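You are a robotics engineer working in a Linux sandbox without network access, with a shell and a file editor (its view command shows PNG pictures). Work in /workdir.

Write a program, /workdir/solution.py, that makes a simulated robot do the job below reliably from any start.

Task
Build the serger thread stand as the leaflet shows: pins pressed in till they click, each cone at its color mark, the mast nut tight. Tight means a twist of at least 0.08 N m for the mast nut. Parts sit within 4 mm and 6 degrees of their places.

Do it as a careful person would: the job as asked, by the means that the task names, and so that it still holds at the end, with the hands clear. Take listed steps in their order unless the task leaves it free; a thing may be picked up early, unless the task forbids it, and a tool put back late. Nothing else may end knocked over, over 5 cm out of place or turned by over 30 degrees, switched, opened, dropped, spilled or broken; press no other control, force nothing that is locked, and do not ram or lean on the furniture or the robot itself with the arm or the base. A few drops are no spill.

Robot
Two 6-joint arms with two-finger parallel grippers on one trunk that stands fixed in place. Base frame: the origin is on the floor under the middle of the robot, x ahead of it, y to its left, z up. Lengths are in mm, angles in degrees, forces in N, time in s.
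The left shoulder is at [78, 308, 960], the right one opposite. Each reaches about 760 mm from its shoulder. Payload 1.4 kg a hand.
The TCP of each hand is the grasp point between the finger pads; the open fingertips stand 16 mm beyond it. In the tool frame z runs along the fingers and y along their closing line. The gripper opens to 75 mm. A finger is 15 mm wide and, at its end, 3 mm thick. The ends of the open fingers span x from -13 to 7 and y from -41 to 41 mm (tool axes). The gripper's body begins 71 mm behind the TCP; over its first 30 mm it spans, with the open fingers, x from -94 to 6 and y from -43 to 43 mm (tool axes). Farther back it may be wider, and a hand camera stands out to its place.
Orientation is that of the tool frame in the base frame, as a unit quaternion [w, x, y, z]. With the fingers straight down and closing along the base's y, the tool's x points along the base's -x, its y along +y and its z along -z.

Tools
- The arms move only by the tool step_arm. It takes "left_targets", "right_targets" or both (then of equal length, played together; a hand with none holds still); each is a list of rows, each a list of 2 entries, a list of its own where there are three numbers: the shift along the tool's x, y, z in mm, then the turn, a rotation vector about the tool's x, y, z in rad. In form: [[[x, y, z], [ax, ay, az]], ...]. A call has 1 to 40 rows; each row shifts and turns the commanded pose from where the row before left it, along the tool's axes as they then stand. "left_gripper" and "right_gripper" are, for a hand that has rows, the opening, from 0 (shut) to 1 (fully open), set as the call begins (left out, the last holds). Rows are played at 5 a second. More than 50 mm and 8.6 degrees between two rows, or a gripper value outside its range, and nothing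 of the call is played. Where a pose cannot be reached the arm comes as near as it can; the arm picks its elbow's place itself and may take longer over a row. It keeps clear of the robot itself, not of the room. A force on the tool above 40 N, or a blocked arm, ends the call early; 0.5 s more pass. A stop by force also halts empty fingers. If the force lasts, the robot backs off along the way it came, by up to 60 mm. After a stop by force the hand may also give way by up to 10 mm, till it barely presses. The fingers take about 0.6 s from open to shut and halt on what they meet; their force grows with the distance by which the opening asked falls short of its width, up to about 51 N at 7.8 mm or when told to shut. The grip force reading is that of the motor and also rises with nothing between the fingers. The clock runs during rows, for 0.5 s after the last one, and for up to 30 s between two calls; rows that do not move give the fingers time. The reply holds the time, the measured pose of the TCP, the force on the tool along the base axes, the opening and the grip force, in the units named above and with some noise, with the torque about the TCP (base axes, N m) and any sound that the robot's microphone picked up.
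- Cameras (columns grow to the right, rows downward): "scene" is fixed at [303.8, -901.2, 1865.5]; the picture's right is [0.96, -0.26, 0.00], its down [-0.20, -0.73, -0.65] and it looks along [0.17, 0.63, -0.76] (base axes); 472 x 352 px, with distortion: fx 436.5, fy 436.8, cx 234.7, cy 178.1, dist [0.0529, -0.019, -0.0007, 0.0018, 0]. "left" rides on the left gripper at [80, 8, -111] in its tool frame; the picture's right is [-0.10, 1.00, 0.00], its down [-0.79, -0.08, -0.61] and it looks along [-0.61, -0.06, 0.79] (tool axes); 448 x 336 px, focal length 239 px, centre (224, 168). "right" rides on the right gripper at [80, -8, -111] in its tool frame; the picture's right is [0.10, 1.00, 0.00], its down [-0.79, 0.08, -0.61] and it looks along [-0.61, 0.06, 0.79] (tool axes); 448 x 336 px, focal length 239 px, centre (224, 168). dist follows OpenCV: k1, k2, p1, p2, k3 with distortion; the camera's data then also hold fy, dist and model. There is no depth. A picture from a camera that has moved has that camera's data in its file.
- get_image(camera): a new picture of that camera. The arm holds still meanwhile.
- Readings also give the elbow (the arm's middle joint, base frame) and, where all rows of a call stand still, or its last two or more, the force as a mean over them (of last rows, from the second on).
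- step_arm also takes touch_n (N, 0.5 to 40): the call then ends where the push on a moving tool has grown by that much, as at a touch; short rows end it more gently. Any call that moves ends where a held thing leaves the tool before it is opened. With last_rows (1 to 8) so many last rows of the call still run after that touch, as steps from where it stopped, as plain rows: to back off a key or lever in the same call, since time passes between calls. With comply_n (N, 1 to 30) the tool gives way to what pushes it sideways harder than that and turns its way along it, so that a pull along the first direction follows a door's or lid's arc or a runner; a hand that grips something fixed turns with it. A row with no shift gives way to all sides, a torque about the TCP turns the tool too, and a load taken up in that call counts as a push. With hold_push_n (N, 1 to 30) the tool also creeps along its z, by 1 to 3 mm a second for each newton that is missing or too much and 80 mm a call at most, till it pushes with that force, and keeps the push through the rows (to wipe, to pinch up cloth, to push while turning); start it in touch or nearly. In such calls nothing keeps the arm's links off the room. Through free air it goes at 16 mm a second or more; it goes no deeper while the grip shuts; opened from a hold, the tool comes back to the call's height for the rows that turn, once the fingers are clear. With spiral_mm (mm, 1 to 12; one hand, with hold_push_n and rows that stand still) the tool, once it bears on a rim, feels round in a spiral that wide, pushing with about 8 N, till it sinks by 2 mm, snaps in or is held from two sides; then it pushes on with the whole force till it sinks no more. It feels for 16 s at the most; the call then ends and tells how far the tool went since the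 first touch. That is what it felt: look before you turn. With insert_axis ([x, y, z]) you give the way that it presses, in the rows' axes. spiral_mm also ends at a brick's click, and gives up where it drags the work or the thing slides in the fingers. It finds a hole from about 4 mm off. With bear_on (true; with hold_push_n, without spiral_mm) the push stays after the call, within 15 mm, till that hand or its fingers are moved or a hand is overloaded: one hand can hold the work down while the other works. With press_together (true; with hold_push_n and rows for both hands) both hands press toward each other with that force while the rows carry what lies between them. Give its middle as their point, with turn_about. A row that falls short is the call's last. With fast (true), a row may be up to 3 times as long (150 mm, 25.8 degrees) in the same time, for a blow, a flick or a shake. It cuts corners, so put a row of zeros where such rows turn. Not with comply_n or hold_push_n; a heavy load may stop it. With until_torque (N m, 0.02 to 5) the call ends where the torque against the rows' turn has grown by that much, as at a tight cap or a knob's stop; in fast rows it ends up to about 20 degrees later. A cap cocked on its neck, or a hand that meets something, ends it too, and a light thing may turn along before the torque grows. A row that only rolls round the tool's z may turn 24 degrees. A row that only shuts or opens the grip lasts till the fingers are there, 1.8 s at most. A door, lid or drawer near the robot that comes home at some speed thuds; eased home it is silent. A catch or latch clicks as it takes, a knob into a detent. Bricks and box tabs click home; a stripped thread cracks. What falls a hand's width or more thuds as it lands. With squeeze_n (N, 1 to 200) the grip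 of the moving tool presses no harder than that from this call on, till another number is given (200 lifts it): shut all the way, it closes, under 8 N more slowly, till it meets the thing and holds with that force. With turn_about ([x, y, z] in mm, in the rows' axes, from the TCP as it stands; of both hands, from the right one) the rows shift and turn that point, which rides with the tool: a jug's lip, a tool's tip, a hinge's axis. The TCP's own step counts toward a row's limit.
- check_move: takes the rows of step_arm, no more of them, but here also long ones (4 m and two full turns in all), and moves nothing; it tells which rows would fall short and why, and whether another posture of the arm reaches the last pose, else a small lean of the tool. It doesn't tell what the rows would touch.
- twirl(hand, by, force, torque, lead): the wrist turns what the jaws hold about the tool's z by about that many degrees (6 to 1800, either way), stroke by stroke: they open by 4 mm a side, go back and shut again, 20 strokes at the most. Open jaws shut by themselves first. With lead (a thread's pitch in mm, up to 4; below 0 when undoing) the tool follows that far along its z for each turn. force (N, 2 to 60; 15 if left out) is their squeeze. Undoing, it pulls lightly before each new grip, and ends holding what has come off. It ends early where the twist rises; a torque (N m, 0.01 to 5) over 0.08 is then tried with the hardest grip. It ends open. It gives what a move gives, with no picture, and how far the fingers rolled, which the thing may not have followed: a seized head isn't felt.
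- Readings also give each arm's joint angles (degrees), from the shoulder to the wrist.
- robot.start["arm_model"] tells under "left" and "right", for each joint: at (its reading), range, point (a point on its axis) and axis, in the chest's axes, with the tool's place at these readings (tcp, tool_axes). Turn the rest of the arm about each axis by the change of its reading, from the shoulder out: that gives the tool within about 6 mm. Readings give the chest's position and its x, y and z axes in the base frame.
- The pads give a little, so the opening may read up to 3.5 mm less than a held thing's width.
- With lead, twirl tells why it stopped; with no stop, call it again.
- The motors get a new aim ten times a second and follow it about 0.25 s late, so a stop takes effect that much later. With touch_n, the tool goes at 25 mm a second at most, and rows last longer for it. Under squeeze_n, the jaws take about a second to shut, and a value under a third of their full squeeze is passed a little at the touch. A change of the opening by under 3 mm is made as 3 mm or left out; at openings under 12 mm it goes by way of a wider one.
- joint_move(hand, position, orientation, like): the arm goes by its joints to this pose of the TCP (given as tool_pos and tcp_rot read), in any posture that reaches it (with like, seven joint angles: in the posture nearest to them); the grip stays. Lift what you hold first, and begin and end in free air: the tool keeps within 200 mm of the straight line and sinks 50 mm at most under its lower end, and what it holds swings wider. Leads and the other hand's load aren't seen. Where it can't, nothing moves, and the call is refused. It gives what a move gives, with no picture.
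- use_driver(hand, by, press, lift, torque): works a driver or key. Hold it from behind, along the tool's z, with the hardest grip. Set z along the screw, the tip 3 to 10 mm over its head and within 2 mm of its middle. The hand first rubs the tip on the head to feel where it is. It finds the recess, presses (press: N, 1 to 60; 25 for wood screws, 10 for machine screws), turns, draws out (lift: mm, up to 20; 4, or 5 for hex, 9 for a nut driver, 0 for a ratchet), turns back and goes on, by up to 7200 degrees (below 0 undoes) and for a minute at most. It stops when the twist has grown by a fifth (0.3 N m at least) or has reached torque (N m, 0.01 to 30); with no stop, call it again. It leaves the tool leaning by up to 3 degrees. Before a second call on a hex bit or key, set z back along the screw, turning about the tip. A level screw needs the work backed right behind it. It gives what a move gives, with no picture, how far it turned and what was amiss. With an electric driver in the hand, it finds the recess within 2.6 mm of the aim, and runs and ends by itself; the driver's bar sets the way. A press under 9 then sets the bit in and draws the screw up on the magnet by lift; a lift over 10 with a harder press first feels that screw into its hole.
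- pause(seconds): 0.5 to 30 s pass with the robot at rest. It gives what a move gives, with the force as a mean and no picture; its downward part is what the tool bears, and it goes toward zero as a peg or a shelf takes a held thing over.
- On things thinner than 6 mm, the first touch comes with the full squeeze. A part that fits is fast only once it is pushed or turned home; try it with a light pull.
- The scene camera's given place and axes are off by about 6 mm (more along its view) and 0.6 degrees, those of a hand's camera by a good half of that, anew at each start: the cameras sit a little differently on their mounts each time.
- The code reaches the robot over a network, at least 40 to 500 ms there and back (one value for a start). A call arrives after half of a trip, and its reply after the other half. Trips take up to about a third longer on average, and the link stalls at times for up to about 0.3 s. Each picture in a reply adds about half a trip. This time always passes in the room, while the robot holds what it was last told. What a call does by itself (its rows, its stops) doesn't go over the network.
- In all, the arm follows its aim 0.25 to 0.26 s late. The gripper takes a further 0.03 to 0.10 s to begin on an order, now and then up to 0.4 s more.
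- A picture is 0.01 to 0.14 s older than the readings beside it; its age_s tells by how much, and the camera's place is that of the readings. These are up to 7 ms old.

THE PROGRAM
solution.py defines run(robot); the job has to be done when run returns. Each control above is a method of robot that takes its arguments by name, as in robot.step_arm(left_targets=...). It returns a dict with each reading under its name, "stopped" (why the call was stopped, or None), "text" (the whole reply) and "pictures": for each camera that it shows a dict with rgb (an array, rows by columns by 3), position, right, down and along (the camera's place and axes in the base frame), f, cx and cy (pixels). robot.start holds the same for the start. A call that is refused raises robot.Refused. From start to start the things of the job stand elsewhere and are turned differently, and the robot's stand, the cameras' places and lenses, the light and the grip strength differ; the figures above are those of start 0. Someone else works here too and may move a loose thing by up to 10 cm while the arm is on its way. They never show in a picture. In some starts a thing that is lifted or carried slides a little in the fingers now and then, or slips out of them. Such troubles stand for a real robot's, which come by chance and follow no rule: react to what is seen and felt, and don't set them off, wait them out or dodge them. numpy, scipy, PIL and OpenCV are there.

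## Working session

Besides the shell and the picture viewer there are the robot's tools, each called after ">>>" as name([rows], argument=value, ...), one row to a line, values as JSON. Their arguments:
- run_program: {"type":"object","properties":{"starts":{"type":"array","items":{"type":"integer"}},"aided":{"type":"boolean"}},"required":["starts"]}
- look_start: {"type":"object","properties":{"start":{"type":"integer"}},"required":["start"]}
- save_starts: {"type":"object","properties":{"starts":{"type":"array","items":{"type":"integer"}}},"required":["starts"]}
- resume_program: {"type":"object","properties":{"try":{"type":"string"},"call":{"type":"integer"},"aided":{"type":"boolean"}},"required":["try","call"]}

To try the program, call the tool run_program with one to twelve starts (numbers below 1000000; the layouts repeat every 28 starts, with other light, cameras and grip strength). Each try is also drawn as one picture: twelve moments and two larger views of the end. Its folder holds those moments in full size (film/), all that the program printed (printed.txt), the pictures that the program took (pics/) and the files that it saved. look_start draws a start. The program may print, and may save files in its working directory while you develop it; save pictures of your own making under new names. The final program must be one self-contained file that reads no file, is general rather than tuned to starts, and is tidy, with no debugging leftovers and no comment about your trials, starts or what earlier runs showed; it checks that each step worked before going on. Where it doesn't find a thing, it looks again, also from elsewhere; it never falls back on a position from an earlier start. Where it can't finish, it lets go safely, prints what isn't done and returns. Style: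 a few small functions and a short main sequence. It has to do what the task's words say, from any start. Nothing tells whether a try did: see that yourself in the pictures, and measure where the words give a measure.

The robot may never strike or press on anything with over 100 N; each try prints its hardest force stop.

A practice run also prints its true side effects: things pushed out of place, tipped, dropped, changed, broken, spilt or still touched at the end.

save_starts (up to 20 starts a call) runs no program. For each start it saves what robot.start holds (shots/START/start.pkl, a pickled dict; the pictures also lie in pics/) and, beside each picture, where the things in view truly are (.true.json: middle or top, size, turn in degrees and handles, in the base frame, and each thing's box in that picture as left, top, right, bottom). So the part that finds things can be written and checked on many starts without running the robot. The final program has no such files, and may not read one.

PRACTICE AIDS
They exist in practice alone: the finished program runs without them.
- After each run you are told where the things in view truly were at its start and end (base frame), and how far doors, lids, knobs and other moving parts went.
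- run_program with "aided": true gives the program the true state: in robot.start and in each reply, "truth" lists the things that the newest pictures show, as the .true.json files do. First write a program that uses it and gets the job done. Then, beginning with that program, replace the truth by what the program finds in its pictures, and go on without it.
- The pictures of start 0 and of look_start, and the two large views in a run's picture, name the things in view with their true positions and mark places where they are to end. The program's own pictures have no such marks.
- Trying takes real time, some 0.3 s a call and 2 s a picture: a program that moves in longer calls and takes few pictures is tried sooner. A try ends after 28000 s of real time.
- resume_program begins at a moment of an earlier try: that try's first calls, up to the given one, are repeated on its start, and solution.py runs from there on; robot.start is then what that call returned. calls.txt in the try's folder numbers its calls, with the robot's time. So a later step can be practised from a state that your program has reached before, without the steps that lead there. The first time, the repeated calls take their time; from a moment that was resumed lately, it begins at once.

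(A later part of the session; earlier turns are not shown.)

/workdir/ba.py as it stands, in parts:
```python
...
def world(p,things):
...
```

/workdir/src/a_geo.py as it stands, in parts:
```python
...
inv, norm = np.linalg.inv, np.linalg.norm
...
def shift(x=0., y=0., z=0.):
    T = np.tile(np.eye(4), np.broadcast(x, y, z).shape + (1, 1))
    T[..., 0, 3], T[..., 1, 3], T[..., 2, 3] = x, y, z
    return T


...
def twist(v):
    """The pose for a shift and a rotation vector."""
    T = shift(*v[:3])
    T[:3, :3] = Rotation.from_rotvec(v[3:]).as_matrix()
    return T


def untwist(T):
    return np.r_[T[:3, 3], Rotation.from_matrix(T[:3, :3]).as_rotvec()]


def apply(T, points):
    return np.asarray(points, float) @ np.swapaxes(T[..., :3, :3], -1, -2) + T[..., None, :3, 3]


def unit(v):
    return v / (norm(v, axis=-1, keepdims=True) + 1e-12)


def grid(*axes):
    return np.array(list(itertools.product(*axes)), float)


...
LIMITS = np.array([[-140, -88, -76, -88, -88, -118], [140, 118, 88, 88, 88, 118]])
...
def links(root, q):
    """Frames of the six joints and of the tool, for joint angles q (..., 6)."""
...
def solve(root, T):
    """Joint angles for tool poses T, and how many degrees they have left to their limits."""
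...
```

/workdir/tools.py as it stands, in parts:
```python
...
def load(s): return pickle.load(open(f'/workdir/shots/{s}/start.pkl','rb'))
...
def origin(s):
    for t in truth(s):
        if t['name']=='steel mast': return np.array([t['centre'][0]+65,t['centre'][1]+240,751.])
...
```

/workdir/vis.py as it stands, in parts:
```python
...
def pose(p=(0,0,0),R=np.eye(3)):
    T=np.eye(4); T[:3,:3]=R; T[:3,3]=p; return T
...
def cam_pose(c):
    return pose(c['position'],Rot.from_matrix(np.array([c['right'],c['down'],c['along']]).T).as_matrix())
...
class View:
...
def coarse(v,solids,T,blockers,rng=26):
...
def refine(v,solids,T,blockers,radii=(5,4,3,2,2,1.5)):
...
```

```bash
cd /workdir && export OMP_NUM_THREADS=1 OPENBLAS_NUM_THREADS=1 && python -c "import matplotlib; print(matplotlib.__version__)"; cat > t6.py <<'E'
from tools import *
import ba, vis, model0
exec(open('src/a_geo.py').read())
import pickle
np.set_printoptions(precision=2,suppress=True,linewidth=220)
def rd(r,h):
    w,x,y,z=r[h+'_tcp_rot']; T=shift(*r[h+'_tool_pos']); T[:3,:3]=Rotation.from_quat([x,y,z,w]).as_matrix(); return T
for s in (25,):
  L=pickle.load(open(f'runs/007_start{s}/log.pkl','rb')); S=ba.world(ba.P0,[])
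  for h in('left','right'):
    T=None; q0=None
    for hh,qc,r,im in L:
        if hh!=h: continue
        root=shift(60,300 if h=='left' else -300,960); q,_=solve(root,rd(r,h))
        c=im['pictures'][h]; v=vis.View(c['rgb']); bl=[(ba.G,inv(model0.MOUNT[h]),4)]
        T,_=vis.coarse(v,S,inv(vis.cam_pose(c))@vis.pose(origin(s)),bl); T,f,e,H=vis.refine(v,S,T,bl)
        tool=vis.pose(origin(s))@inv(T)@inv(model0.MOUNT[h]); E=untwist(inv(rd(r,h))@tool)*[1,1,1,57.3,57.3,57.3]
        if q0 is None: q0=qc
        print('%.2f'%(qc-q0)[0],q-q0,np.array(r[h+'_contact_force']),E,'%.2f'%f)
E
python t6.py
```

```text
0.00 [-0.1  -0.25 -0.1  -0.25 -0.15 -0.03] [ 0.  -1.   1.4] [ 8.49 -1.93 -4.33  1.11 -0.95 -1.73] 0.93
0.15 [ 0.06 -0.01 -0.01  0.06 -0.09  0.23] [ 2.1 -1.4  0.2] [ 8.84 -2.96 -4.08  1.15 -1.01 -1.68] 0.93
0.30 [0.02 0.14 0.3  0.35 0.36 0.15] [-0.3 -0.3 -1.2] [ 8.64 -3.   -3.92  1.26 -1.05 -1.64] 0.91
0.45 [0.37 0.15 0.47 0.28 0.18 0.3 ] [ 0.6 -1.   0.3] [ 8.64 -2.74 -3.87  1.1  -1.12 -1.68] 0.91
0.60 [0.44 0.29 0.66 0.53 0.43 0.52] [-3.2  2.6  1.1] [ 8.62 -2.66 -4.04  1.22 -1.07 -1.73] 0.90
0.75 [0.63 0.41 1.07 0.43 0.57 0.72] [-5.6  2.8  0.1] [ 8.67 -2.7  -4.08  1.06 -1.15 -1.77] 0.90
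0.90 [0.81 0.62 1.17 0.78 0.74 1.02] [-2.8  0.8 -0.7] [ 8.58 -2.67 -3.72  1.18 -1.1  -1.79] 0.91
1.05 [1.01 0.75 1.17 0.85 0.96 1.13] [-5.9  1.1 -0.3] [ 8.66 -2.28 -3.54  1.13 -1.09 -1.8 ] 0.90
1.20 [0.87 0.73 1.47 0.64 1.25 1.07] [-3.6  1.4  0.6] [ 8.49 -0.48 -3.35  1.06 -1.09 -1.93] 0.91
1.35 [1.35 1.   1.39 0.94 1.04 1.32] [-0.9 -0.6  1. ] [ 8.17 -3.04 -2.82  1.11 -1.26 -1.81] 0.83
1.20 [1.3  1.13 1.22 1.32 1.1  1.27] [ 2.5 -1.4  0.8] [ 8.26 -2.19 -3.16  1.18 -1.28 -1.83] 0.90
1.05 [1.25 1.07 1.21 1.04 1.12 1.12] [ 0.1  0.5 -3. ] [ 8.86 -1.72 -3.03  1.18 -1.16 -1.7 ] 0.90
0.90 [1.11 1.05 1.21 0.86 0.87 1.06] [-1.8  1.4 -0.5] [ 8.27 -2.35 -1.17  1.02 -1.36 -1.84] 0.82
0.75 [1.   1.04 1.02 0.55 0.84 0.86] [ 0.7 -0.9 -0.4] [ 8.13 -1.91 -1.84  1.04 -1.29 -1.88] 0.83
0.60 [0.73 0.75 1.01 0.28 0.52 0.66] [ 0.5  0.8 -1.8] [ 8.85 -0.39 -3.37  0.99 -1.   -1.9 ] 0.90
0.45 [0.49 0.89 0.26 0.87 0.62 0.58] [-2.7  2.9 -1.7] [ 8.78 -0.35 -3.74  1.08 -1.13 -1.92] 0.90
0.30 [0.53 0.71 0.35 0.52 0.35 0.59] [ 1.4  0.2 -0.3] [ 8.81 -0.4  -3.85  0.88 -1.05 -2.02] 0.90
0.15 [ 0.11  0.42  0.24  0.55  0.51 -0.01] [-0.2 -0.1 -0.3] [ 8.9  -0.22 -3.57  1.01 -1.03 -1.86] 0.89
0.00 [0.02 0.1  0.36 0.26 0.15 0.08] [-0.5  0.6 -1.5] [ 8.8  -0.53 -3.68  0.92 -0.92 -1.86] 0.90
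-0.15 [-0.22  0.11 -0.05  0.28  0.29 -0.2 ] [ 0.5 -0.2  0.1] [ 8.85 -0.28 -3.63  1.01 -0.98 -1.91] 0.90
-0.30 [-0.2   0.06 -0.19  0.15 -0.02 -0.13] [-0.8  0.3 -1.3] [ 8.8  -0.39 -4.09  0.97 -0.9  -1.97] 0.93
-0.45 [-0.19 -0.13 -0.51  0.03 -0.51 -0.35] [ 2.7 -1.5 -0.2] [ 8.85 -0.35 -3.9   0.88 -0.9  -1.9 ] 0.93
-0.60 [-0.41 -0.19 -0.75 -0.13 -0.66 -0.44] [ 5.4 -0.9  0.3] [ 7.9  -0.75 -3.69  0.97 -1.1  -1.85] 0.93
-0.75 [-0.55 -0.46 -0.72 -0.66 -0.69 -0.67] [ 0.7  0.5 -3.1] [ 9.02 -0.4  -3.91  0.95 -0.82 -1.86] 0.94
-0.90 [-0.69 -0.57 -0.93 -0.58 -1.04 -0.78] [ 2.3 -0.6 -0.1] [ 8.72 -0.63 -4.06  0.9  -0.89 -1.85] 0.95
-1.05 [-1.   -0.63 -0.94 -0.69 -0.9  -1.13] [-0.4  0.9 -2. ] [ 8.8  -0.27 -4.23  1.03 -0.89 -1.87] 0.93
-0.90 [-0.84 -0.59 -0.99 -0.64 -0.96 -1.13] [ 0.3  0.  -0.3] [ 8.57 -1.43 -4.5   1.05 -0.96 -1.75] 0.94
-0.75 [-0.87 -0.68 -0.75 -0.84 -0.6  -1.02] [-0.3  0.3 -0.2] [ 8.54 -1.57 -4.21  1.1  -0.94 -1.87] 0.94
-0.60 [-0.72 -0.67 -0.59 -0.95 -0.54 -1.  ] [1.1 0.  1.2] [ 8.29 -2.31 -4.52  1.13 -0.91 -1.67] 0.95
-0.45 [-0.66 -0.53 -0.54 -0.36 -0.5  -0.75] [-2.3  0.5  0.3] [ 8.46 -2.95 -4.43  1.21 -0.99 -1.68] 0.94
-0.30 [-0.48 -0.52 -0.55 -0.29 -0.43 -0.43] [ 0.6 -0.4  0.6] [ 8.4  -2.68 -4.37  1.24 -1.04 -1.74] 0.94
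-0.15 [-0.21 -0.44  0.02 -0.16 -0.43 -0.22] [-1.3  0.3  0.7] [ 8.85 -2.83 -4.05  1.22 -0.92 -1.64] 0.94
0.00 [-0.16 -0.17  0.07 -0.26 -0.03 -0.17] [-1.2  1.2  0.8] [ 8.62 -2.66 -4.3   1.25 -0.98 -1.65] 0.93
0.15 [-0.02 -0.08  0.42  0.07 -0.16  0.22] [-2.8  2.2 -0.5] [ 8.54 -2.8  -4.15  1.15 -1.05 -1.77] 0.91
0.30 [0.09 0.11 0.24 0.3  0.25 0.18] [-1.7  0.   0.6] [ 8.57 -2.88 -4.15  1.24 -1.15 -1.69] 0.91
0.45 [0.1  0.27 0.57 0.37 0.59 0.14] [-1.9  1.7  0.2] [ 8.69 -2.3  -4.04  1.19 -1.09 -1.71] 0.90
0.60 [0.36 0.27 0.83 0.1  0.45 0.36] [ 0.8 -0.3  1.1] [ 8.75 -2.69 -4.05  1.11 -1.02 -1.81] 0.89
0.75 [0.58 0.45 0.85 0.36 0.54 0.67] [-0.6  0.3  0.6] [ 8.63 -2.88 -3.9   1.17 -1.11 -1.76] 0.89
0.75 [0.57 0.46 0.84 0.37 0.55 0.65] [-0.5 -0.7  0.5] [ 8.67 -2.77 -3.9   1.18 -1.12 -1.75] 0.89
0.75 [0.57 0.46 0.84 0.37 0.55 0.65] [-1.4  0.4  0.2] [ 8.67 -2.78 -3.9   1.18 -1.12 -1.75] 0.90
-0.25 [ 0.03  0.31  0.08 -0.15 -0.34  0.09] [-3.1  1.5 -1.1] [ 8.55 -0.38 -4.03  0.84 -0.93 -1.95] 0.90
-0.55 [-0.51 -0.26 -0.33 -0.54 -0.33 -0.55] [ 5.  -2.2 -0.1] [ 8.72 -0.52 -3.72  0.9  -0.94 -1.87] 0.94
0.45 [0.38 0.03 0.29 0.19 0.18 0.23] [ 0.1 -0.8  2.8] [ 8.61 -2.84 -4.07  1.19 -1.02 -1.61] 0.90
0.75 [0.79 0.46 0.55 0.35 0.26 0.82] [ 0.  -1.3  1.8] [ 8.51 -2.51 -4.01  1.13 -1.02 -1.76] 0.89
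1.05 [0.98 0.61 0.88 0.83 0.66 0.93] [-1.7  1.5  0.1] [ 9.62 -1.09 -3.    1.12 -0.88 -1.83] 0.91
-0.95 [-0.57 -0.3  -1.01 -0.26 -0.94 -0.89] [ 0.1  0.9 -1.4] [ 8.93 -0.34 -4.06  0.98 -0.96 -1.76] 0.94
1.05 [0.96 0.83 0.52 0.86 0.73 0.82] [-0.8  0.   0.8] [ 8.55 -2.94 -3.9   1.25 -1.18 -1.79] 0.91
1.05 [0.94 0.81 0.52 0.88 0.74 0.8 ] [0.8 0.3 0.9] [ 8.53 -2.83 -3.82  1.25 -1.16 -1.79] 0.90
0.00 [-0.37 -0.16  0.21 -0.22 -0.01  0.03] [-5.4 -1.6 -0.5] [ 3.21 -1.69  9.64 -2.04  2.03  0.86] 0.82
0.15 [ 0.01 -0.04  0.08  0.2   0.06  0.02] [-1.5 -0.8 -1. ] [ 3.61 -3.22  9.51 -1.91  2.03  1.05] 0.84
0.30 [ 0.18 -0.15  0.32 -0.07  0.09  0.21] [1.2 0.3 0.2] [ 3.57 -3.46  9.65 -1.9   2.08  1.13] 0.82
0.45 [ 0.37 -0.06  0.36  0.25  0.15  0.42] [4.8 0.9 1.2] [ 3.92 -3.58  9.82 -1.93  2.11  1.15] 0.83
0.60 [0.42 0.13 0.53 0.31 0.53 0.4 ] [-0.3 -1.7  0.7] [ 3.54 -3.2   9.84 -1.87  2.14  1.04] 0.85
0.75 [0.65 0.44 0.54 0.52 0.45 0.73] [ 0.4 -0.4  0.7] [ 3.38 -3.72  9.25 -1.91  1.99  1.  ] 0.87
0.90 [0.9  0.53 1.13 0.38 0.62 1.02] [3.4 0.4 2.1] [ 3.34 -3.76  9.17 -1.86  2.14  1.03] 0.86
1.05 [1.04 0.82 1.15 0.64 0.61 1.15] [-0.8 -0.5  0. ] [ 3.3  -3.69  9.12 -1.91  2.16  1.08] 0.86
1.20 [1.22 1.   1.34 0.92 0.84 1.26] [-1.8 -1.4  0.2] [ 3.06 -3.18  8.96 -2.01  2.08  1.06] 0.86
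1.35 [1.32 1.31 1.27 1.35 0.97 1.38] [-2.1 -1.2  0. ] [ 3.05 -4.12  8.79 -1.91  2.05  1.15] 0.85
1.20 [1.02 1.4  0.87 1.32 1.12 1.35] [ 6.   3.2 -0.6] [ 2.79 -2.46  9.62 -1.88  2.06  0.9 ] 0.87
1.05 [1.03 1.25 1.11 1.04 0.92 1.08] [6.2 3.  0.5] [ 2.88 -1.89  9.68 -2.12  2.19  0.93] 0.85
0.90 [0.96 1.2  1.03 1.07 0.93 1.01] [ 4.6  2.6 -0.7] [ 2.81 -1.42  9.72 -2.11  2.19  0.89] 0.86
0.75 [0.86 1.22 0.84 1.05 0.85 0.81] [-1.4 -0.2 -0.7] [ 2.74 -1.53  9.57 -2.05  2.11  0.91] 0.86
0.60 [0.88 1.1  0.64 0.69 0.59 0.74] [-1.4 -0.3 -1.9] [ 3.3  -2.7   9.63 -2.05  2.08  1.  ] 0.85
0.45 [0.71 0.85 0.5  0.77 0.39 0.56] [ 0.1  0.  -1.1] [ 3.03 -1.24 10.09 -2.18  2.02  0.9 ] 0.84
0.30 [0.56 0.79 0.2  0.69 0.44 0.3 ] [-0.4  1.2 -1.1] [ 2.9  -1.18  9.8  -2.05  2.03  0.92] 0.85
0.15 [0.39 0.77 0.06 0.63 0.21 0.43] [-4.1 -1.5 -1.6] [ 2.77 -1.31  9.69 -2.07  1.92  0.8 ] 0.86
0.00 [ 0.19  0.5  -0.13  0.35  0.16  0.01] [5.5 3.  0.1] [ 3.17 -1.28 10.33 -2.11  2.01  0.91] 0.83
-0.15 [ 0.06  0.29 -0.07  0.14  0.18 -0.02] [-1.6 -0.4 -0.4] [ 3.14 -0.96 10.16 -2.1   2.08  0.75] 0.83
-0.30 [-0.07  0.13 -0.33  0.03 -0.28 -0.1 ] [5.6 1.9 0.9] [ 3.19 -0.82 10.55 -2.26  2.09  0.74] 0.83
-0.45 [-0.29  0.09 -0.27 -0.32 -0.32 -0.35] [1.4 0.5 1.4] [ 2.94 -0.66  9.96 -2.08  2.07  0.78] 0.81
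-0.60 [-0.39  0.11 -0.7  -0.2  -0.5  -0.58] [-1.1  0.9 -1.1] [ 3.26 -0.87 10.27 -2.21  2.02  0.79] 0.82
-0.75 [-0.74 -0.28 -0.74 -0.58 -0.59 -0.5 ] [ 0.8  1.2 -0.4] [ 3.4  -0.99 10.78 -2.07  2.11  0.73] 0.82
-0.90 [-0.74 -0.28 -0.71 -0.7  -0.8  -0.65] [ 3.1  2.  -1.1] [ 3.23 -0.74 10.56 -2.16  2.1   0.79] 0.82
-1.05 [-0.78 -0.84 -0.77 -1.22 -1.03 -0.87] [-6.  -1.  -1.8] [ 3.24 -1.16 10.53 -2.11  2.03  0.87] 0.82
-0.90 [-0.8  -0.91 -0.53 -1.39 -0.93 -0.76] [-3.2 -1.3 -1.3] [ 3.41 -1.58 10.52 -2.02  2.13  0.78] 0.84
-0.75 [-0.73 -0.87 -0.55 -1.21 -0.83 -0.68] [1.8 0.6 0.6] [ 3.45 -2.18 10.34 -1.95  2.09  0.86] 0.83
-0.60 [-0.62 -0.79 -0.59 -1.03 -0.85 -0.69] [ 0.7 -0.1  0.2] [ 3.68 -2.96  9.95 -1.96  2.06  0.99] 0.82
-0.45 [-0.44 -0.63 -0.58 -0.65 -0.81 -0.39] [ 0.2 -1.  -0.5] [ 3.58 -3.15 10.11 -1.91  1.97  0.96] 0.83
-0.30 [-0.36 -0.45 -0.43 -0.53 -0.58 -0.35] [3.7 0.5 1.7] [ 3.37 -3.07 10.12 -1.91  2.04  0.94] 0.82
-0.15 [-0.2  -0.4  -0.22 -0.34 -0.63 -0.19] [-0.7 -0.1 -0.1] [ 3.69 -3.36  9.84 -1.94  2.04  1.07] 0.83
0.00 [-0.08 -0.22 -0.05 -0.13 -0.3  -0.1 ] [2.7 0.5 0.8] [ 3.49 -3.32  9.63 -1.9   2.11  1.09] 0.84
0.15 [ 0.11  0.    0.11 -0.11  0.11  0.15] [-6.6 -3.3 -1.1] [ 4.42 -3.    9.49 -2.08  2.28  1.07] 0.82
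0.30 [0.41 0.23 0.   0.31 0.13 0.46] [-2.5 -0.9 -0.2] [ 3.65 -3.72  9.56 -1.97  2.02  0.98] 0.83
0.45 [0.45 0.18 0.12 0.24 0.25 0.41] [1.3 0.1 0.6] [ 3.51 -3.39  9.44 -1.91  2.13  1.02] 0.84
0.60 [0.5  0.23 0.6  0.26 0.36 0.59] [2.2 1.1 0.6] [ 3.31 -3.46  9.18 -1.97  2.14  0.95] 0.85
0.75 [0.68 0.52 0.67 0.57 0.47 0.68] [ 0.5 -0.3  0.1] [ 3.3  -3.73  9.27 -1.88  2.05  1.1 ] 0.86
0.75 [0.67 0.51 0.68 0.57 0.47 0.67] [-1.4 -1.2  1.2] [ 3.29 -3.69  9.31 -1.89  2.03  1.11] 0.87
0.75 [0.67 0.51 0.68 0.57 0.47 0.67] [-0.5 -1.2  0.1] [ 3.33 -3.67  9.34 -1.87  2.01  1.09] 0.86
-0.25 [ 0.09  0.35  0.01  0.04 -0.26 -0.19] [-1.1 -0.1 -1.4] [ 3.21 -1.   10.26 -2.21  2.03  0.86] 0.83
-0.55 [-0.55  0.04 -0.73 -0.01 -0.25 -0.47] [ 5.1  2.  -0.9] [ 2.99 -0.89 10.55 -2.04  1.99  0.82] 0.83
0.45 [0.37 0.02 0.41 0.25 0.09 0.18] [0.5 0.  0.2] [ 3.42 -3.81  9.39 -1.96  2.    1.04] 0.84
0.75 [0.75 0.35 0.92 0.25 0.43 0.73] [-2.3 -0.5  0.5] [ 3.31 -3.83  9.09 -1.9   2.04  1.09] 0.87
1.05 [0.87 0.62 1.13 0.63 1.04 0.82] [-4.1 -2.4 -1.2] [ 3.28 -3.88  9.08 -1.78  2.05  1.18] 0.85
-0.95 [-0.64 -0.15 -1.16 -0.58 -0.89 -0.93] [ 4.5  0.2 -1. ] [ 3.52 -1.19 10.55 -2.18  2.1   0.91] 0.82
1.05 [1.04 0.38 0.61 0.81 0.68 1.08] [3.9 0.8 1.3] [ 3.34 -3.85  9.36 -1.87  2.17  0.98] 0.86
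1.05 [1.1  0.48 0.5  0.94 0.57 1.  ] [ 0.7 -0.3 -0.1] [ 3.14 -3.93  9.15 -1.93  2.01  1.09] 0.87Traceback (most recent call last):
  File "<string>", line 1, in <module>
    import matplotlib; print(matplotlib.__version__)
    ^^^^^^^^^^^^^^^^^
ModuleNotFoundError: No module named 'matplotlib'
```

```bash
cd /workdir && cat par.json && cat > src/b_shapes.py <<'E'


# ---------------------------------------------------------------- shapes

class Solid:
    """A convex body: its face planes, and samples along its edges (place, step, two normals)."""

    def __init__(self, corners, step=3.):
        corners = np.asarray(corners, float)
        hull = ConvexHull(corners)
        self.corners = corners[hull.vertices]
        self.planes = hull.equations[np.unique(hull.equations.round(4), axis=0, return_index=True)[1]]
        edges = []
        for i, k in itertools.product(range(len(hull.neighbors)), range(3)):
            j = hull.neighbors[i, k]
            normals = hull.equations[[i, j], :3]
            if j > i and normals[0] @ normals[1] < .99999:
                a, b = corners[np.delete(hull.simplices[i], k)]
                n = round(norm(b - a) / step + .4)
                edges += [np.r_[a + (b - a) * (t + .5) / n, (b - a) / n, normals.ravel()] for t in range(n)]
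        self.edges = np.array(edges)

    def distance(self, points):
        return (points @ self.planes[:, :3].T + self.planes[:, 3]).max(-1)

    def hides(self, eye, points, margin):
        a = self.planes[:, :3] @ eye + self.planes[:, 3] - margin
        b = points @ self.planes[:, :3].T + self.planes[:, 3] - margin
        t = a / (a - b + 1e-12)
        return np.where(a > 0, np.where(b > 0, 2, t), 0).max(1) < np.where((a <= 0) & (b > 0), t, 1).min(1)


def box(xs, ys, zs, step=3.):
    return Solid(grid(xs, ys, zs), step)


def square(width, z0, z1, x=0., y=0.):
    return box((x - width / 2, x + width / 2), (y - width / 2, y + width / 2), (z0, z1), 2.)


def lathe(*profile, x=0., y=0., sides=24):
    a = np.arange(sides) * 2 * np.pi / sides
    return Solid([(x + r * np.cos(t), y + r * np.sin(t), z) for r, z in profile for t in a])


def bore(radius, z, x=0., y=0.):
    return lathe((radius, z - .1), (radius, z + .1), x=x, y=y, sides=16)


def fingers(opening):
    """The two fingers in the tool frame."""
    cuts = [(14.2, -6.3, 0, 2.7, 2.7), (-12, -28.7, .7, 7.5, 4), (-50.5, -63, 3.3, 23.4, 12), (-63, -63, 3.3, 23.4, 12)]
    return [Solid([(x, side * (opening / 2 + y), z) for z, rear, inner, front_y, rear_y in piece
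                   for x, y in ((6, inner), (6, front_y), (rear, inner), (rear, rear_y))], 1.5)
            for side in (1, -1) for piece in (cuts[:2], cuts[1:])]


# The kit. The board's frame has its origin on the middle of the mat; a part's lies on the middle of its foot.
MAT, TABLE, DECK, ROW = (175, 420), -11, 21.7, 45
MARKS = {'blue': -138, 'red': -56, 'green': 56, 'yellow': 138}
RACK = [(-70, 227 + 46 * k) for k in range(4)]
BLOCKS = {'mast': (-65, -240), 'extension': (-65, -300)}
SHAPES = {
    'mat': [box((-175, 173.7), (-420, 419), (-.1, 0), 8.)],
    'racks': [box((-86, -54), (211, 381), (0, 14))] + [square(29.2, 0, 17.6, *xy) for xy in BLOCKS.values()],
    'base': [box((-5, 95), (-180, 180), (3, DECK)), square(21.8, DECK, 43.6, ROW), square(11.85, 43.5, 43.7, ROW)]
    + [bore(3.9, DECK, ROW, y) for y in MARKS.values()]
    + [box((-5.1, 10), (y - 15.8, y + 15.8), (12.1, DECK + .1)) for y in MARKS.values()],
    'pin': [lathe((3.7, 0), (3.7, 12), sides=16), lathe((5.73, 12), (5.73, 89.8), (3.9, 92), sides=16)],
    'holder': [lathe((29.2, 0), (29.2, 3.9)), lathe((20.4, 3.9), (17, 34)), bore(5.6, 34)],
    'cone': [lathe((26.1, 0), (26.1, 9.9)), lathe((27.5, 9.9), (19.9, 96.6)), lathe((12.9, 96.6), (12.3, 105)),
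             bore(9.2, 105)],
    'mast': [square(11.7, 0, 17.6), square(18.6, 17.6, 110), square(11.9, 109.9, 110.1)],
    'extension': [square(11.8, 0, 86.8), square(19.4, 86.8, 89.8), square(9.9, 89.8, 100.9),
                  lathe((3, 100.9), (3, 111.8), sides=12)],
    'bar': [box((-10.1, 10.1), (-152, 152), (0, 12)), square(10.1, -.1, 12.1)]
    + [bore(6.7, z, 0, y) for y in MARKS.values() for z in (0, 12)],
    'nut': [lathe((13.5, 0), (13.5, 16))],
}
E
cat > src/c_map.py <<'E'


# ---------------------------------------------------------------- where things are: one Kalman filter

FOCAL, CENTRE = 239.1, np.array([223.5, 167.5])


def adjoint(T):
    A = np.kron(np.eye(2), T[:3, :3])
    A[:3, 3:] = np.cross(T[:3, 3], T[:3, :3].T).T
    return A


def spread(mm, degrees):
    """A pose's covariance from standard deviations along and about its axes."""
    return np.diag(np.r_[np.ones(3) * mm, np.radians(np.ones(3) * degrees)] ** 2)


def pixels(points):
    return points[..., :2] / np.maximum(points[..., 2:], 1) * FOCAL + CENTRE


class Body:
    """Something with an estimated pose in its parent's frame (the board's, if it has none)."""

    def __init__(self, world, kind, local, doubt, parent=None):
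        self.world, self.kind, self.local, self.parent = world, kind, local, parent
        self.slot = world.enrol(self, doubt)
        self.shape(SHAPES.get(kind, []))
        self.known, self.match, self.colour = True, None, None

    def shape(self, solids):
        self.solids = solids
        if solids:
            self.edges = np.vstack([s.edges for s in solids])
            corners = np.vstack([s.corners for s in solids])
            self.low, self.high = corners.min(0), corners.max(0)

    @property
    def pose(self):
        return self.local if self.parent is None else self.parent.pose @ self.local

    def put(self, pose, doubt, parent=None):
        self.parent, self.known = parent, True
        self.local = pose if parent is None else inv(parent.pose) @ pose
        cov = self.world.cov
        cov[self.slot], cov[:, self.slot] = 0, 0
        cov[self.slot, self.slot] = doubt

    def nudge(self, step):
        self.local = self.local @ twist(step)

    def effect(self):
        return np.eye(6)

    def sensitivity(self):
        """How the filter's variables move this body, as a twist in the board's frame."""
        G = np.zeros((6, len(self.world.cov))) if self.parent is None else self.parent.sensitivity()
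        G[:, self.slot] += adjoint(self.pose) @ self.effect()
        return G


class Shot:
    """A hand camera's picture with its gradients."""

    def __init__(self, rgb):
        self.rgb = rgb
        smooth = cv2.GaussianBlur(rgb.astype(np.float32), (0, 0), .7)
        self.gx, self.gy = cv2.Sobel(smooth, -1, 1, 0, scale=1 / 8), cv2.Sobel(smooth, -1, 0, 1, scale=1 / 8)
        self.ridges = np.array([self.ridge(np.cos(a), np.sin(a)) for a in np.arange(8) * np.pi / 8])

    def ridge(self, c, s):
        g = norm(self.gx * c + self.gy * s, axis=2) - norm(self.gy * c - self.gx * s, axis=2)
        return cv2.GaussianBlur(cv2.dilate(((g - 2) / 14).clip(0, 1).astype(np.float32), np.ones((2, 2))), (0, 0), 1)

    def support(self, uv, normals):
        """How strongly the picture shows edges with these normals near these pixels."""
        way = np.round(np.arctan2(normals[..., 1], normals[..., 0]) * 8 / np.pi).astype(int) % 8
        u, v = np.moveaxis(np.round(uv).astype(int).clip(0, (447, 335)), -1, 0)
        return self.ridges[way, v, u]

    def offsets(self, uv, normals, reach):
        """The distance along each normal to the likeliest edge, and that edge's weight."""
        steps = np.arange(-reach - .5, reach + .6, .5)
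        at = (uv[:, None] + steps[:, None] * normals[:, None]).astype(np.float32)
        gx, gy = (cv2.remap(g, at, None, cv2.INTER_LINEAR) for g in (self.gx, self.gy))
        c, s = normals.T[:, :, None, None]
        across, along = norm(gx * c + gy * s, axis=2), norm(gy * c - gx * s, axis=2)
        mid = across[:, 1:-1]
        peaks = (mid >= across[:, :-2]) & (mid > across[:, 2:]) & (mid > 1.5 * along[:, 1:-1]) & (mid > 3.5)
        score = peaks * np.sqrt(mid) * np.exp(-.5 * (steps[1:-1] / (.6 * reach)) ** 2)
        i, j = np.arange(len(uv)), score.argmax(1)
        before, top, after = across[i, j], across[i, j + 1], across[i, j + 2]
        return (steps[j + 1] + .25 * (before - after) / np.minimum(before - 2 * top + after, -1e-6),
                (score[i, j] > 0) * np.minimum(top / 14, 1))


def outline(body, T):
    """A body's edge samples that show from a camera (T: body to camera): points, image normals, weights."""
    eye, edges = inv(T)[:3, 3], body.edges
    rays = unit(eye - edges[:, :3])
    a, b = (rays * edges[:, 6:9]).sum(1), (rays * edges[:, 9:]).sum(1)
    crease = ((edges[:, 6:9] * edges[:, 9:]).sum(1) < .85) & (body.kind != 'fingers')
    seen = apply(T, edges[:, :3])
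    edges = edges[((a * b < 0) | crease & (a > 0)) & (seen[:, 2] > 25) & (abs(pixels(seen) - CENTRE) < CENTRE - 4).all(1)]
    for solid in body.solids:
        edges = edges[~solid.hides(eye, edges[:, :3], -.25)]
    along = pixels(apply(T, edges[:, :3] + edges[:, 3:6])) - pixels(apply(T, edges[:, :3]))
    return edges[:, :3], unit(along[:, ::-1] * (1, -1)), np.minimum(norm(along, axis=1) / 2.5, 1)


def jacobian(T, points, normals):
    """How a twist of a body moves its points along their image normals."""
    seen = apply(T, points)
    z = seen[:, 2:]
    g = FOCAL / z * np.c_[normals, -(normals * seen[:, :2]).sum(1, keepdims=True) / z] @ T[:3, :3]
    return np.c_[g, np.cross(points, g)]


class World:
    """All bodies and the joint covariance of their poses."""

    def __init__(self):
        self.bodies, self.cov, self.random = [], np.zeros((0, 0)), np.random.default_rng(0)

    def enrol(self, body, doubt):
        n = len(self.cov)
        self.bodies.append(body)
        self.cov = np.pad(self.cov, (0, len(doubt)))
        self.cov[n:, n:] = doubt
        return slice(n, len(self.cov))

    def nudge(self, step):
        for body in self.bodies:
            if step[body.slot].any():
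                body.nudge(step[body.slot])

    def present(self):
        return [b for b in self.bodies if b.known and b.solids]

    def covered(self, eye, points, body):
        """Which points are hidden from the eye by bodies other than this one."""
        hidden = np.zeros(len(points), bool)
        for other in self.present():
            if other is body or other.kind == 'mat' or not len(points):
                continue
            back = inv(other.pose)
            origin, ends = apply(back, [eye])[0], apply(back, points)
            with np.errstate(all='ignore'):
                a, b = (other.low - 4 - origin) / (ends - origin), (other.high + 4 - origin) / (ends - origin)
            near = np.flatnonzero(np.minimum(a, b).max(1).clip(0) < np.maximum(a, b).min(1).clip(None, 1))
            for solid in other.solids if len(near) else ():
                hidden[near] |= solid.hides(origin, ends[near], 2 if other.kind == 'hand' else -.25)
        return hidden

    def visible(self, camera, body):
        points, normals, weights = outline(body, inv(camera) @ body.pose)
        if body.kind == 'fingers':
            keep = (points[:, 2] > -58) & (points[:, 0] > -42)
        else:
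            keep = ~self.covered(camera[:3, 3], apply(body.pose, points), body)
        return points[keep], normals[keep], weights[keep]

    def seek(self, shot, camera, bodies):
        """The likeliest of many draws from the filter's doubt, as a step of its variables."""
        first, marks = bodies[0], [(b, *self.visible(camera.pose, b)) for b in bodies]
        points = np.vstack([apply(inv(first.pose) @ b.pose, p) for b, p, _, _ in marks])
        normals, weights = (np.concatenate([m[k] for m in marks]) for k in (2, 3))
        G = adjoint(inv(first.pose)) @ (first.sensitivity() - camera.sensitivity())
        doubt, T = G @ self.cov @ G.T + spread(.05, .01), inv(camera.pose) @ first.pose
        J = jacobian(T, points, normals)
        if weights.sum() < 8 or ((J @ doubt) * J).sum(1).mean() < 1:
            return np.zeros(len(self.cov))
        some = self.random.permutation(len(points))[:200]
        root, best = np.linalg.cholesky(doubt), np.zeros((1, 6))
        for count, size in ((4000, 1.3), (1500, .4), (600, .12)):
            draws = best[self.random.integers(len(best), size=count)] + size * self.random.normal(size=(count, 6))
            twists = draws @ root.T
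            moved = points[some] + twists[:, None, :3] + np.cross(twists[:, None, 3:], points[some])
            score = shot.support(pixels(apply(T, moved)), normals[some]) @ weights[some] / weights[some].sum()
            best = draws[np.argsort(.004 * (draws ** 2).sum(1) - score)[:12]]
        return self.cov @ G.T @ np.linalg.solve(doubt, root @ best[0])

    def fit(self, shot, camera, bodies, total, reaches):
        """Draws the bodies' outlines onto the picture's edges; total is the step from the prior so far."""
        size = len(self.cov)
        for reach in reaches:
            rows, eye = [], camera.sensitivity()
            for body in bodies:
                body.match = None
                points, normals, weights = self.visible(camera.pose, body)
                if weights.sum() > 4:
                    T = inv(camera.pose) @ body.pose
                    rows.append((body, adjoint(inv(body.pose)) @ (body.sensitivity() - eye), jacobian(T, points, normals),
                                 weights, *shot.offsets(pixels(apply(T, points)), normals, reach)))
            step, H = np.zeros(size), np.zeros((size, size))
            for _ in range(3):
                H, g = np.zeros((size, size)), np.zeros(size)
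                for body, G, J, weights, offsets, strength in rows:
                    miss = offsets - J @ (G @ step)
                    JW = J.T * (2 * weights * strength / (1 + (miss / (.3 * reach)) ** 2) ** 2)
                    damp = G.T @ inv(np.eye(6) + JW @ J @ spread(.15, .02))
                    H, g = H + damp @ JW @ J @ G, g + damp @ JW @ offsets
                    body.match = weights @ ((abs(miss) < .9) & (strength > 0)) / weights.sum()
                step = np.linalg.solve(np.eye(size) + self.cov @ H, self.cov @ g - total)
            self.nudge(step)
            total += step
        return H

    def update(self, shot, camera, anchors, loose):
        """Takes in a picture: first the camera by the bodies that stay put, then the loose ones."""
        total, H = np.zeros(len(self.cov)), None
        if anchors:
            total = self.seek(shot, camera, anchors)
            self.nudge(total)
            H = self.fit(shot, camera, anchors, total, (4, 3, 2))
        prior = self.cov
        if anchors:
            self.cov = np.linalg.solve(np.eye(len(H)) + prior @ H, prior)
        for body in loose:
            step = self.seek(shot, camera, [body])
            self.nudge(step)
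            total += step
        self.cov = prior
        H = self.fit(shot, camera, anchors + loose, total, (3, 2, 2, 1.5))
        self.cov = np.linalg.solve(np.eye(len(H)) + prior @ H, prior)
        self.cov = (self.cov + self.cov.T) / 2
        shot.pose = camera.pose
E
cat > src/d_arm.py <<'E'


# ---------------------------------------------------------------- arms

LAG = np.array([.17, .4, .35, .3, .22, .18])
STILL = [[0, 0, 0], [0, 0, 0]]


class Trouble(Exception):
    """A step did not work."""


def hand_balls(opening, side):
    """Balls (x, y, z, radius) that fill the hand, in the tool frame."""
    balls = []
    for z in (13, 6, -2, -12, -24, -37, -50):
        rear, thick = np.interp(z, (-50, 14), (-63, -6)), np.interp(z, (-50, -12, 14), (20, 7, 2.8))
        for x in np.linspace(6 - thick / 2, rear + thick / 3, int(3 - z / 14)):
            balls += [(x, s * (opening / 2 + thick / 2), z, thick / 2 + .5) for s in (1, -1)]
    width = max(opening / 2 + 10, 30)
    balls += [(x, y, -74, 17) for x in (-5, -30, -55, -80) for y in np.linspace(-width, width, 4)]
    balls += [(-85, y, -107, 20) for y in (-15, 15)] + [(-44, 0, z, 36) for z in (-110, -140, -170)]
    return np.array(balls + [(86, 8 * side, -119, 24), (55, 5 * side, -125, 14), (25, 0, -125, 14), (0, 0, -125, 14)])


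def clearance(balls, bodies):
    """The least distance from each set of balls (..., n, 4) to the bodies; 30 at most."""
    flat = balls.reshape(-1, 4)
    gaps = np.full(len(flat), 30.)
    for body in bodies:
        points = apply(inv(body.pose), flat[:, :3])
        near = np.flatnonzero(np.maximum(body.low - points, points - body.high).max(1) < flat[:, 3] + 20)
        for solid in body.solids if len(near) else ():
            gaps[near] = np.minimum(gaps[near], solid.distance(points[near]) - flat[near, 3])
    return gaps.reshape(balls.shape[:-1]).min(-1)


def carried(T, balls):
    return np.concatenate([apply(T, balls[:, :3]), np.broadcast_to(balls[:, 3:], T.shape[:-2] + (len(balls), 1))], -1)


def between(a, b, mm=40., degrees=7.):
    """Poses along the straight way from a to b, without a."""
    v = untwist(inv(a) @ b)
    n = int(max(norm(v[:3]) / mm, np.degrees(norm(v[3:])) / degrees)) + 1
    return [a @ twist(v * k / n) for k in range(1, n + 1)]


class Arm(Body):
    """An arm and its tool. The filter learns how the true tool differs from the readings."""

    def __init__(self, world, robot, trunk, name):
        self.robot, self.name, self.side = robot, name, 1 if name == 'left' else -1
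        self.root = shift(60, 300 * self.side, 960)
        sizes = np.r_[[3] * 3, [.03] * 3, [1] * 5, [.15] * 4, .15, .08, .06, .08, .1, .1, .1]
        super().__init__(world, 'hand', shift(), np.diag(sizes ** 2), trunk)
        self.error, self.jitter = np.zeros(len(sizes)), sizes[-6:]
        self.q, self.way, self.load, self.opening = None, np.zeros(6), None, None
        along, right = unit(np.array([-80, -8. * self.side, 104])), unit(np.array([-8. * self.side, 80, 0]))
        mount = shift(80, 8 * self.side, -111)
        mount[:3, :3] = np.c_[right, np.cross(along, right), along]
        self.camera = Body(world, 'camera', mount, adjoint(inv(mount)) @ spread((3.5, 2.5, 4), .06)
                           @ adjoint(inv(mount)).T + spread(0, .2), self)
        self.read(robot.start)
        self.aim = None

    def read(self, reply):
        w, x, y, z = reply[self.name + '_tcp_rot']
        self.reading = twist(np.r_[reply[self.name + '_tool_pos'], Rotation.from_quat([x, y, z, w]).as_rotvec()])
        self.force, self.joints = np.array(reply[self.name + '_contact_force']), reply[self.name + '_joint angles']
        q = solve(self.root, self.reading)[0]
        if self.q is not None:
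            self.way = (self.way + (q - self.q) / .2).clip(-1, 1)
            keep, cov = np.ones(len(self.world.cov)), self.world.cov
            last = np.arange(self.slot.stop - 6, self.slot.stop)
            keep[last] = np.exp(-norm(q - self.q) / 3)
            cov *= np.outer(keep, keep)
            cov[last, last] += (1 - keep[last] ** 2) * self.jitter ** 2
            self.error *= keep[self.slot]
        self.q, self.features = q, self.error_model(q, self.way)
        self.nudge(0)
        opening = reply[self.name + '_opening']
        if self.opening is None or abs(opening - self.opening) > .5:
            self.opening = opening
            self.shape(fingers(opening) + [box((-94, 9), (-62, 62), (-100, -58), 50), box((-100, -12), (-32, 32), (-205, -100), 50),
                                           box((-12, 106), (-24, 24), (-140, -116), 50)])

    def error_model(self, q, way):
        """The tool's twist for each error: its seat, joint offsets, sag, the first joint's play, jitter."""
        *frames, tool = links(self.root, q)
        places, axes = np.array([f[:3, 3] for f in frames]), np.array([f[:3, k] for f, k in zip(frames, (2, 1, 1, 1, 2, 2))])
        J = np.radians(np.c_[np.cross(axes, tool[:3, 3] - places) @ tool[:3, :3], axes @ tool[:3, :3]].T)
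        masses = [((places[1] + places[2]) / 2, 1, 1), ((places[2] + places[3]) / 2, 1, 2), (places[3], .4, 2),
                  (places[4], .4, 3), ((places[5] + tool[:3, 3]) / 2, .7, 5)]
        loads = [sum(m * np.cross(c - places[i], (0, 0, -.0098)) @ axes[i] for c, m, j in masses if j >= i) for i in range(6)]
        return np.c_[np.eye(6), J[:, :5], (J * loads)[:, 1:5], J[:, 0] * way[0], J]

    def effect(self):
        return self.features

    def nudge(self, step):
        self.error = self.error + step
        self.local = self.reading @ twist(self.features @ self.error)

    def rough(self, T):
        """Joint angles and their room for tool poses on the board, with the error as it is now."""
        return solve(self.root, inv(self.parent.pose) @ T @ inv(self.local) @ self.reading)

    def angles(self, T, way=np.zeros(6)):
        """The joint readings at which the true tool is at T."""
        q = self.rough(T)[0]
        return solve(self.root, inv(self.parent.pose) @ T @ inv(twist(self.error_model(q, way) @ self.error)))[0]

    def call(self, tool, **arguments):
        reply = getattr(self.robot, tool)(**arguments)
        for arm in self.world.arms:
            arm.read(reply)
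        return reply

    def step(self, rows, opening=None, **options):
        """Plays rows (twists); after a call that feels its way, the commanded pose is no longer known."""
        if opening is not None:
            options[self.name + '_gripper'] = float(np.clip(opening / 75, 0, 1))
        options[self.name + '_targets'] = [[[float(v) for v in row[:3]], [float(v) for v in row[3:]]] for row in rows]
        reply = self.call('step_arm', **options)
        if reply['stopped'] or {'hold_push_n', 'comply_n'} & set(options):
            self.aim = None
        elif self.aim is not None:
            for row in rows:
                self.aim = self.aim @ twist(row)
        return reply

    def sync(self):
        if self.aim is None:
            x, y, z, w = Rotation.from_matrix(self.reading[:3, :3]).as_quat()
            aim = self.reading
            self.call('joint_move', hand=self.name, position=aim[:3, 3].tolist(), orientation=[w, x, y, z], like=self.joints)
            self.aim = aim

    def play(self, qs, mm=40., **options):
        """Commands these joint angles one after the other."""
        poses = [self.reading if self.aim is None else self.aim]
        for q in qs:
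            poses += between(poses[-1], links(self.root, q)[-1], mm)
        rows = [untwist(inv(a) @ b) for a, b in zip(poses, poses[1:])]
        for k in range(0, len(rows), 40):
            reply = self.step(rows[k:k + 40], **options)
            if reply['stopped']:
                break
        return reply

    def line(self, T, mm=15., **options):
        """Moves the tool straight to T, leading each joint by its friction."""
        qs = np.array([self.q] + [self.angles(P) for P in between(self.pose, T, mm)])
        return self.play(qs[1:] + LAG * (np.diff(qs, axis=0) / .15).clip(-1, 1), mm + 10, **options)

    def settle(self, T, point=(0, 0, 0), within=.7):
        """Corrects the pose until this point of the tool is at its place."""
        for _ in range(4):
            if norm(apply(T, [point]) - apply(self.pose, [point])) < within:
                break
            miss = self.angles(T, self.way) - self.q
            way = np.where(abs(miss) > .06, np.sign(miss), self.way)
            aim = self.q if self.aim is None else solve(self.root, self.aim)[0]
            self.play([aim + miss + .7 * LAG * (way - self.way)])

    def grip(self, opening, squeeze=200):
        return self.step(np.zeros((3, 6)), opening, squeeze_n=squeeze)

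    def balls(self, q, opening):
        """Balls around the hand and the forearm for joint angles q (..., 6)."""
        frames = [self.parent.pose @ f for f in links(self.root, q)]
        tool = frames[6] @ inv(self.reading) @ self.local
        return np.concatenate([carried(tool, hand_balls(opening, self.side)),
                               carried(frames[3], np.array([(0, 0, 0, 42.), (40, 0, 0, 40), (-60, 0, 0, 36), (-120, 0, 0, 36)]))], -2), tool

    def obstacles(self, *ignored):
        return [b for b in self.world.present() if b is not self and b.parent is not self and b not in ignored]

    def free(self, a, b, margin):
        """Whether the joints can go straight from a to b."""
        qs = np.linspace(a, b, int(abs(b - a).max() / 2.5) + 2)
        balls, tool = self.balls(qs, self.opening)
        if self.load:
            points = self.load.edges[::len(self.load.edges) // 60, :3]
            balls = np.concatenate([balls, carried(tool @ self.load.local, np.c_[points, np.ones(len(points))])], -2)
        gaps = clearance(balls, self.obstacles())
        way = norm(np.diff(tool[:, :3, 3], axis=0), axis=1).cumsum()
        way = np.r_[0, way]
        return (gaps >= np.minimum(margin, np.minimum(gaps[0] + .15 * way, gaps[-1] + .15 * (way[-1] - way)) - .5)).all() and gaps.min() > 0

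    def route(self, goal, margin=18):
        """Joint angles that lead to the goal without touching anything."""
        start = self.q
        if self.free(start, goal, margin):
            return [goal]
        random = self.world.random
        ends = links(self.root, np.array([start, goal]))[-1]
        for attempt in range(300):
            size = 30 + attempt
            lifted = shift(*(random.normal(size=(3, 2)) * size * .4 + [[-.3 * size], [0], [size]])) @ ends
            vias, room = solve(self.root, lifted)
            vias = (vias + random.normal(size=(2, 6)) * size * .08).clip(LIMITS[0] + 6, LIMITS[1] - (6, 6, 6, 6, 6, 6))
            vias[:, 2] = vias[:, 2].clip(-55, 80)
            for path in ([vias.mean(0)], list(vias)):
                stops = [start, *path, goal]
                if all(self.free(a, b, margin * (1 - attempt / 500)) for a, b in zip(stops, stops[1:])):
                    return stops[1:]
        raise Trouble('no free way for the %s arm' % self.name)

    def travel(self, T):
        self.sync()
        stops = [self.q] + self.route(self.angles(T))
        qs = np.vstack([np.linspace(a, b, int(abs(b - a).max() / 4.5) + 2)[1:] for a, b in zip(stops, stops[1:])])
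        qs[-1] += LAG * (stops[-1] - stops[-2]).clip(-1, 1)
        reply = self.play(qs)
        if reply['stopped']:
            raise Trouble('the %s arm was stopped: %s' % (self.name, reply['stopped']))

    def snap(self):
        return Shot(self.robot.get_image(camera=self.name)['pictures'][self.name]['rgb'])
E
cat > build.sh <<'E'
#!/bin/bash
# usage: build.sh tail.py...
cd /workdir; cat src/a_geo.py src/b_shapes.py src/c_map.py src/d_arm.py "$@" > solution.py
E
chmod +x build.sh; python -c "
import pickle; d=pickle.load(open('/workdir/shots/0/start.pkl','rb')); print(d.keys()); print(d['text'][:1500])"; cat shots/0/pics/000_scene.true.json | head -c 1500
```

```text
{"bx0": -5.117468343588233, "bx1": 95.04377887979834, "by": 180.1500212652776, "bz": 21.73373821305248, "hx": 44.999630676277086, "h1": 56.000495445224814, "h2": 137.9879973442327, "hr": 3.8800417259031574, "mw": 15.822367814169002, "mx": 9.958325225895615, "mz": 12.141407153881936, "sw": 21.838064900962962, "sz": 43.55045887258787, "si": 11.850296823988927, "rx": -70.01885772324727, "rw": 16.088026161561277, "ry0": 210.94930200817387, "ry1": 380.9784861841976, "rz": 13.915379311745111, "mbx": -65.0017023260686, "mbw": 14.558223685260874, "mby": 14.595223981870573, "mbz": 17.634892816100677, "X0": -175.19352042600093, "X1": 173.71236002803545, "Y0": -419.0329118134706, "Y1": 418.8208604855547, "pr": 5.732199998558355, "pz1": 91.78083091254203, "pr2": 3.9151969822169974, "pz": 94.0641757159409, "maw": 18.555126606698956, "maz": 109.90970224367565, "mai": 11.910111517637866, "ew": 11.806349366974649, "ez0": 86.83383518271695, "ez1": 89.78826570242165, "efw": 19.350507567976436, "enw": 9.855888157764639, "ez2": 100.84590030613256, "esr": 2.953870153837512, "ez3": 111.78926356674347, "hfr": 29.214182680973085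, "hfz": 3.9075519048422453, "hr0": 20.433884600748904, "hr1": 16.986140400072458, "hz": 33.92221117410219, "hhr": 5.601075214628477, "c0": 26.140788632688587, "cz0": 9.888189035491376, "c1": 27.501565489670813, "c2": 19.93968624998634, "cz2": 96.61454887094327, "c3": 12.92671903814309, "c4": 12.285097280256643, "cz4": 105.0240204663778, "c5": 9.20739630004162, "bl": 152.0448743716997, "bw": 10.07771232760011, "bh": 11.946840442717614, "ber": 6.674280988546138, "bsq": 10.12656314501889, "bz0": 2.974101834400063}dict_keys(['stopped', 'text', 't', 'left_tool_pos', 'left_tcp_rot', 'left_contact_force', 'left_wrist_torque', 'left_opening', 'left_finger_force', 'left_joint angles', 'left_elbow', 'right_tool_pos', 'right_tcp_rot', 'right_contact_force', 'right_wrist_torque', 'right_opening', 'right_finger_force', 'right_joint angles', 'right_elbow', 'chest position', 'chest axes', 'pictures', 'arm_model'])
t: 0.0
left_tool_pos: [289.5, 417.4, 973.4]
left_tcp_rot: [-0.002, 0.0, 1.0, 0.007]
left_contact_force: [-0.1, -1.0, -0.6]
left_wrist_torque: [0.0, 0.03, 0.02]
left_opening: 75.0
left_finger_force: 0.0
left_joint angles: [-22.8, 5.4, 0.0, 100.5, 74.0, 90.8, -22.8]
left_elbow: [101.0, 317.0, 1223.0]
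right_tool_pos: [332.0, -212.6, 973.7]
right_tcp_rot: [0.0, 0.0, 1.0, 0.003]
right_contact_force: [-0.1, 0.0, 0.0]
right_wrist_torque: [0.01, -0.01, 0.02]
right_opening: 75.0
right_finger_force: 0.1
right_joint angles: [15.3, 12.1, 0.0, 92.6, 75.2, 89.7, 15.3]
right_elbow: [133.1, -280.0, 1217.8]
chest position: [0.1, 0.1, 959.9]
chest axes: [[1.0, 0.0, 0.0], [0.0, 1.0, 0.0], [0.0, 0.0, 1.0]]
{"time_s": 0.0, "things": [{"name": "cone holder", "centre": [580.0, -275.0, 768.0], "size": [58.0, 55.0, 34.0], "yaw": -90.0, "tilt": 0, "foot_top_z": [751.0, 785.0], "box": [257, 241, 278, 261]}, {"name": "serger cone", "centre": [688.0, 341.0, 803.0], "size": [56.0, 53.0, 105.0], "yaw": -170.0, "tilt": 0, "foot_top_z": [751.0, 856.0], "box": [237, 88, 252, 116]}, {"name": "cone holder", "centre": [406.0, -315.0, 768.0], "size": [58.0, 55.0, 34.0], "yaw": -63.0, "tilt": 0, "foot_top_z": [751.0, 785.0], "box": [202, 267, 223, 288]}, {"name": "serger cone", "centre": [575.0, 325.0, 803.0], "size": [56.0, 53.0, 105.0], "yaw": -90.0, "tilt": 0, "foot_top_z": [751.0, 856.0], "box": [209, 96, 223, 125]}, {"name": "cone holder", "centre": [670.0, -275.0, 768.0], "size": [58.0, 55.0, 34.0], "yaw": -90.0, "tilt": 0, "foot_top_z": [751.0, 785.0], "box": [286, 235, 307, 254]}, {"name": "serger cone", "centre": [665.0, 233.0, 803.0], "size": [56.0, 53.0, 105.0], "yaw": -90.0, "tilt": 0, "foot_top_z": [751.0, 856.0], "box": [239, 108, 254, 137]}, {"name": "cone holder", "centre": [671.0, -379.0, 768.0], "size": [58.0, 55.0, 34.0], "yaw": -176.0, "tilt": 0, "foot_top_z": [751.0, 785.0], "box": [299, 265, 321, 286]}, {"name": "serger cone", "centre": [575.0, 233.0, 803.0], "size": [56.0, 53.0, 105.0], "yaw": -90.0, "tilt": 0, "foot_top_z": [751.0, 856.0], "box": [215, 112, 231, 141]}, {"name": "steel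 mast", "centre": [500.0, -260.0, 806.0], "size": [19.0, 19.0, 110.0], "yaw": -90.0, "tilt
```

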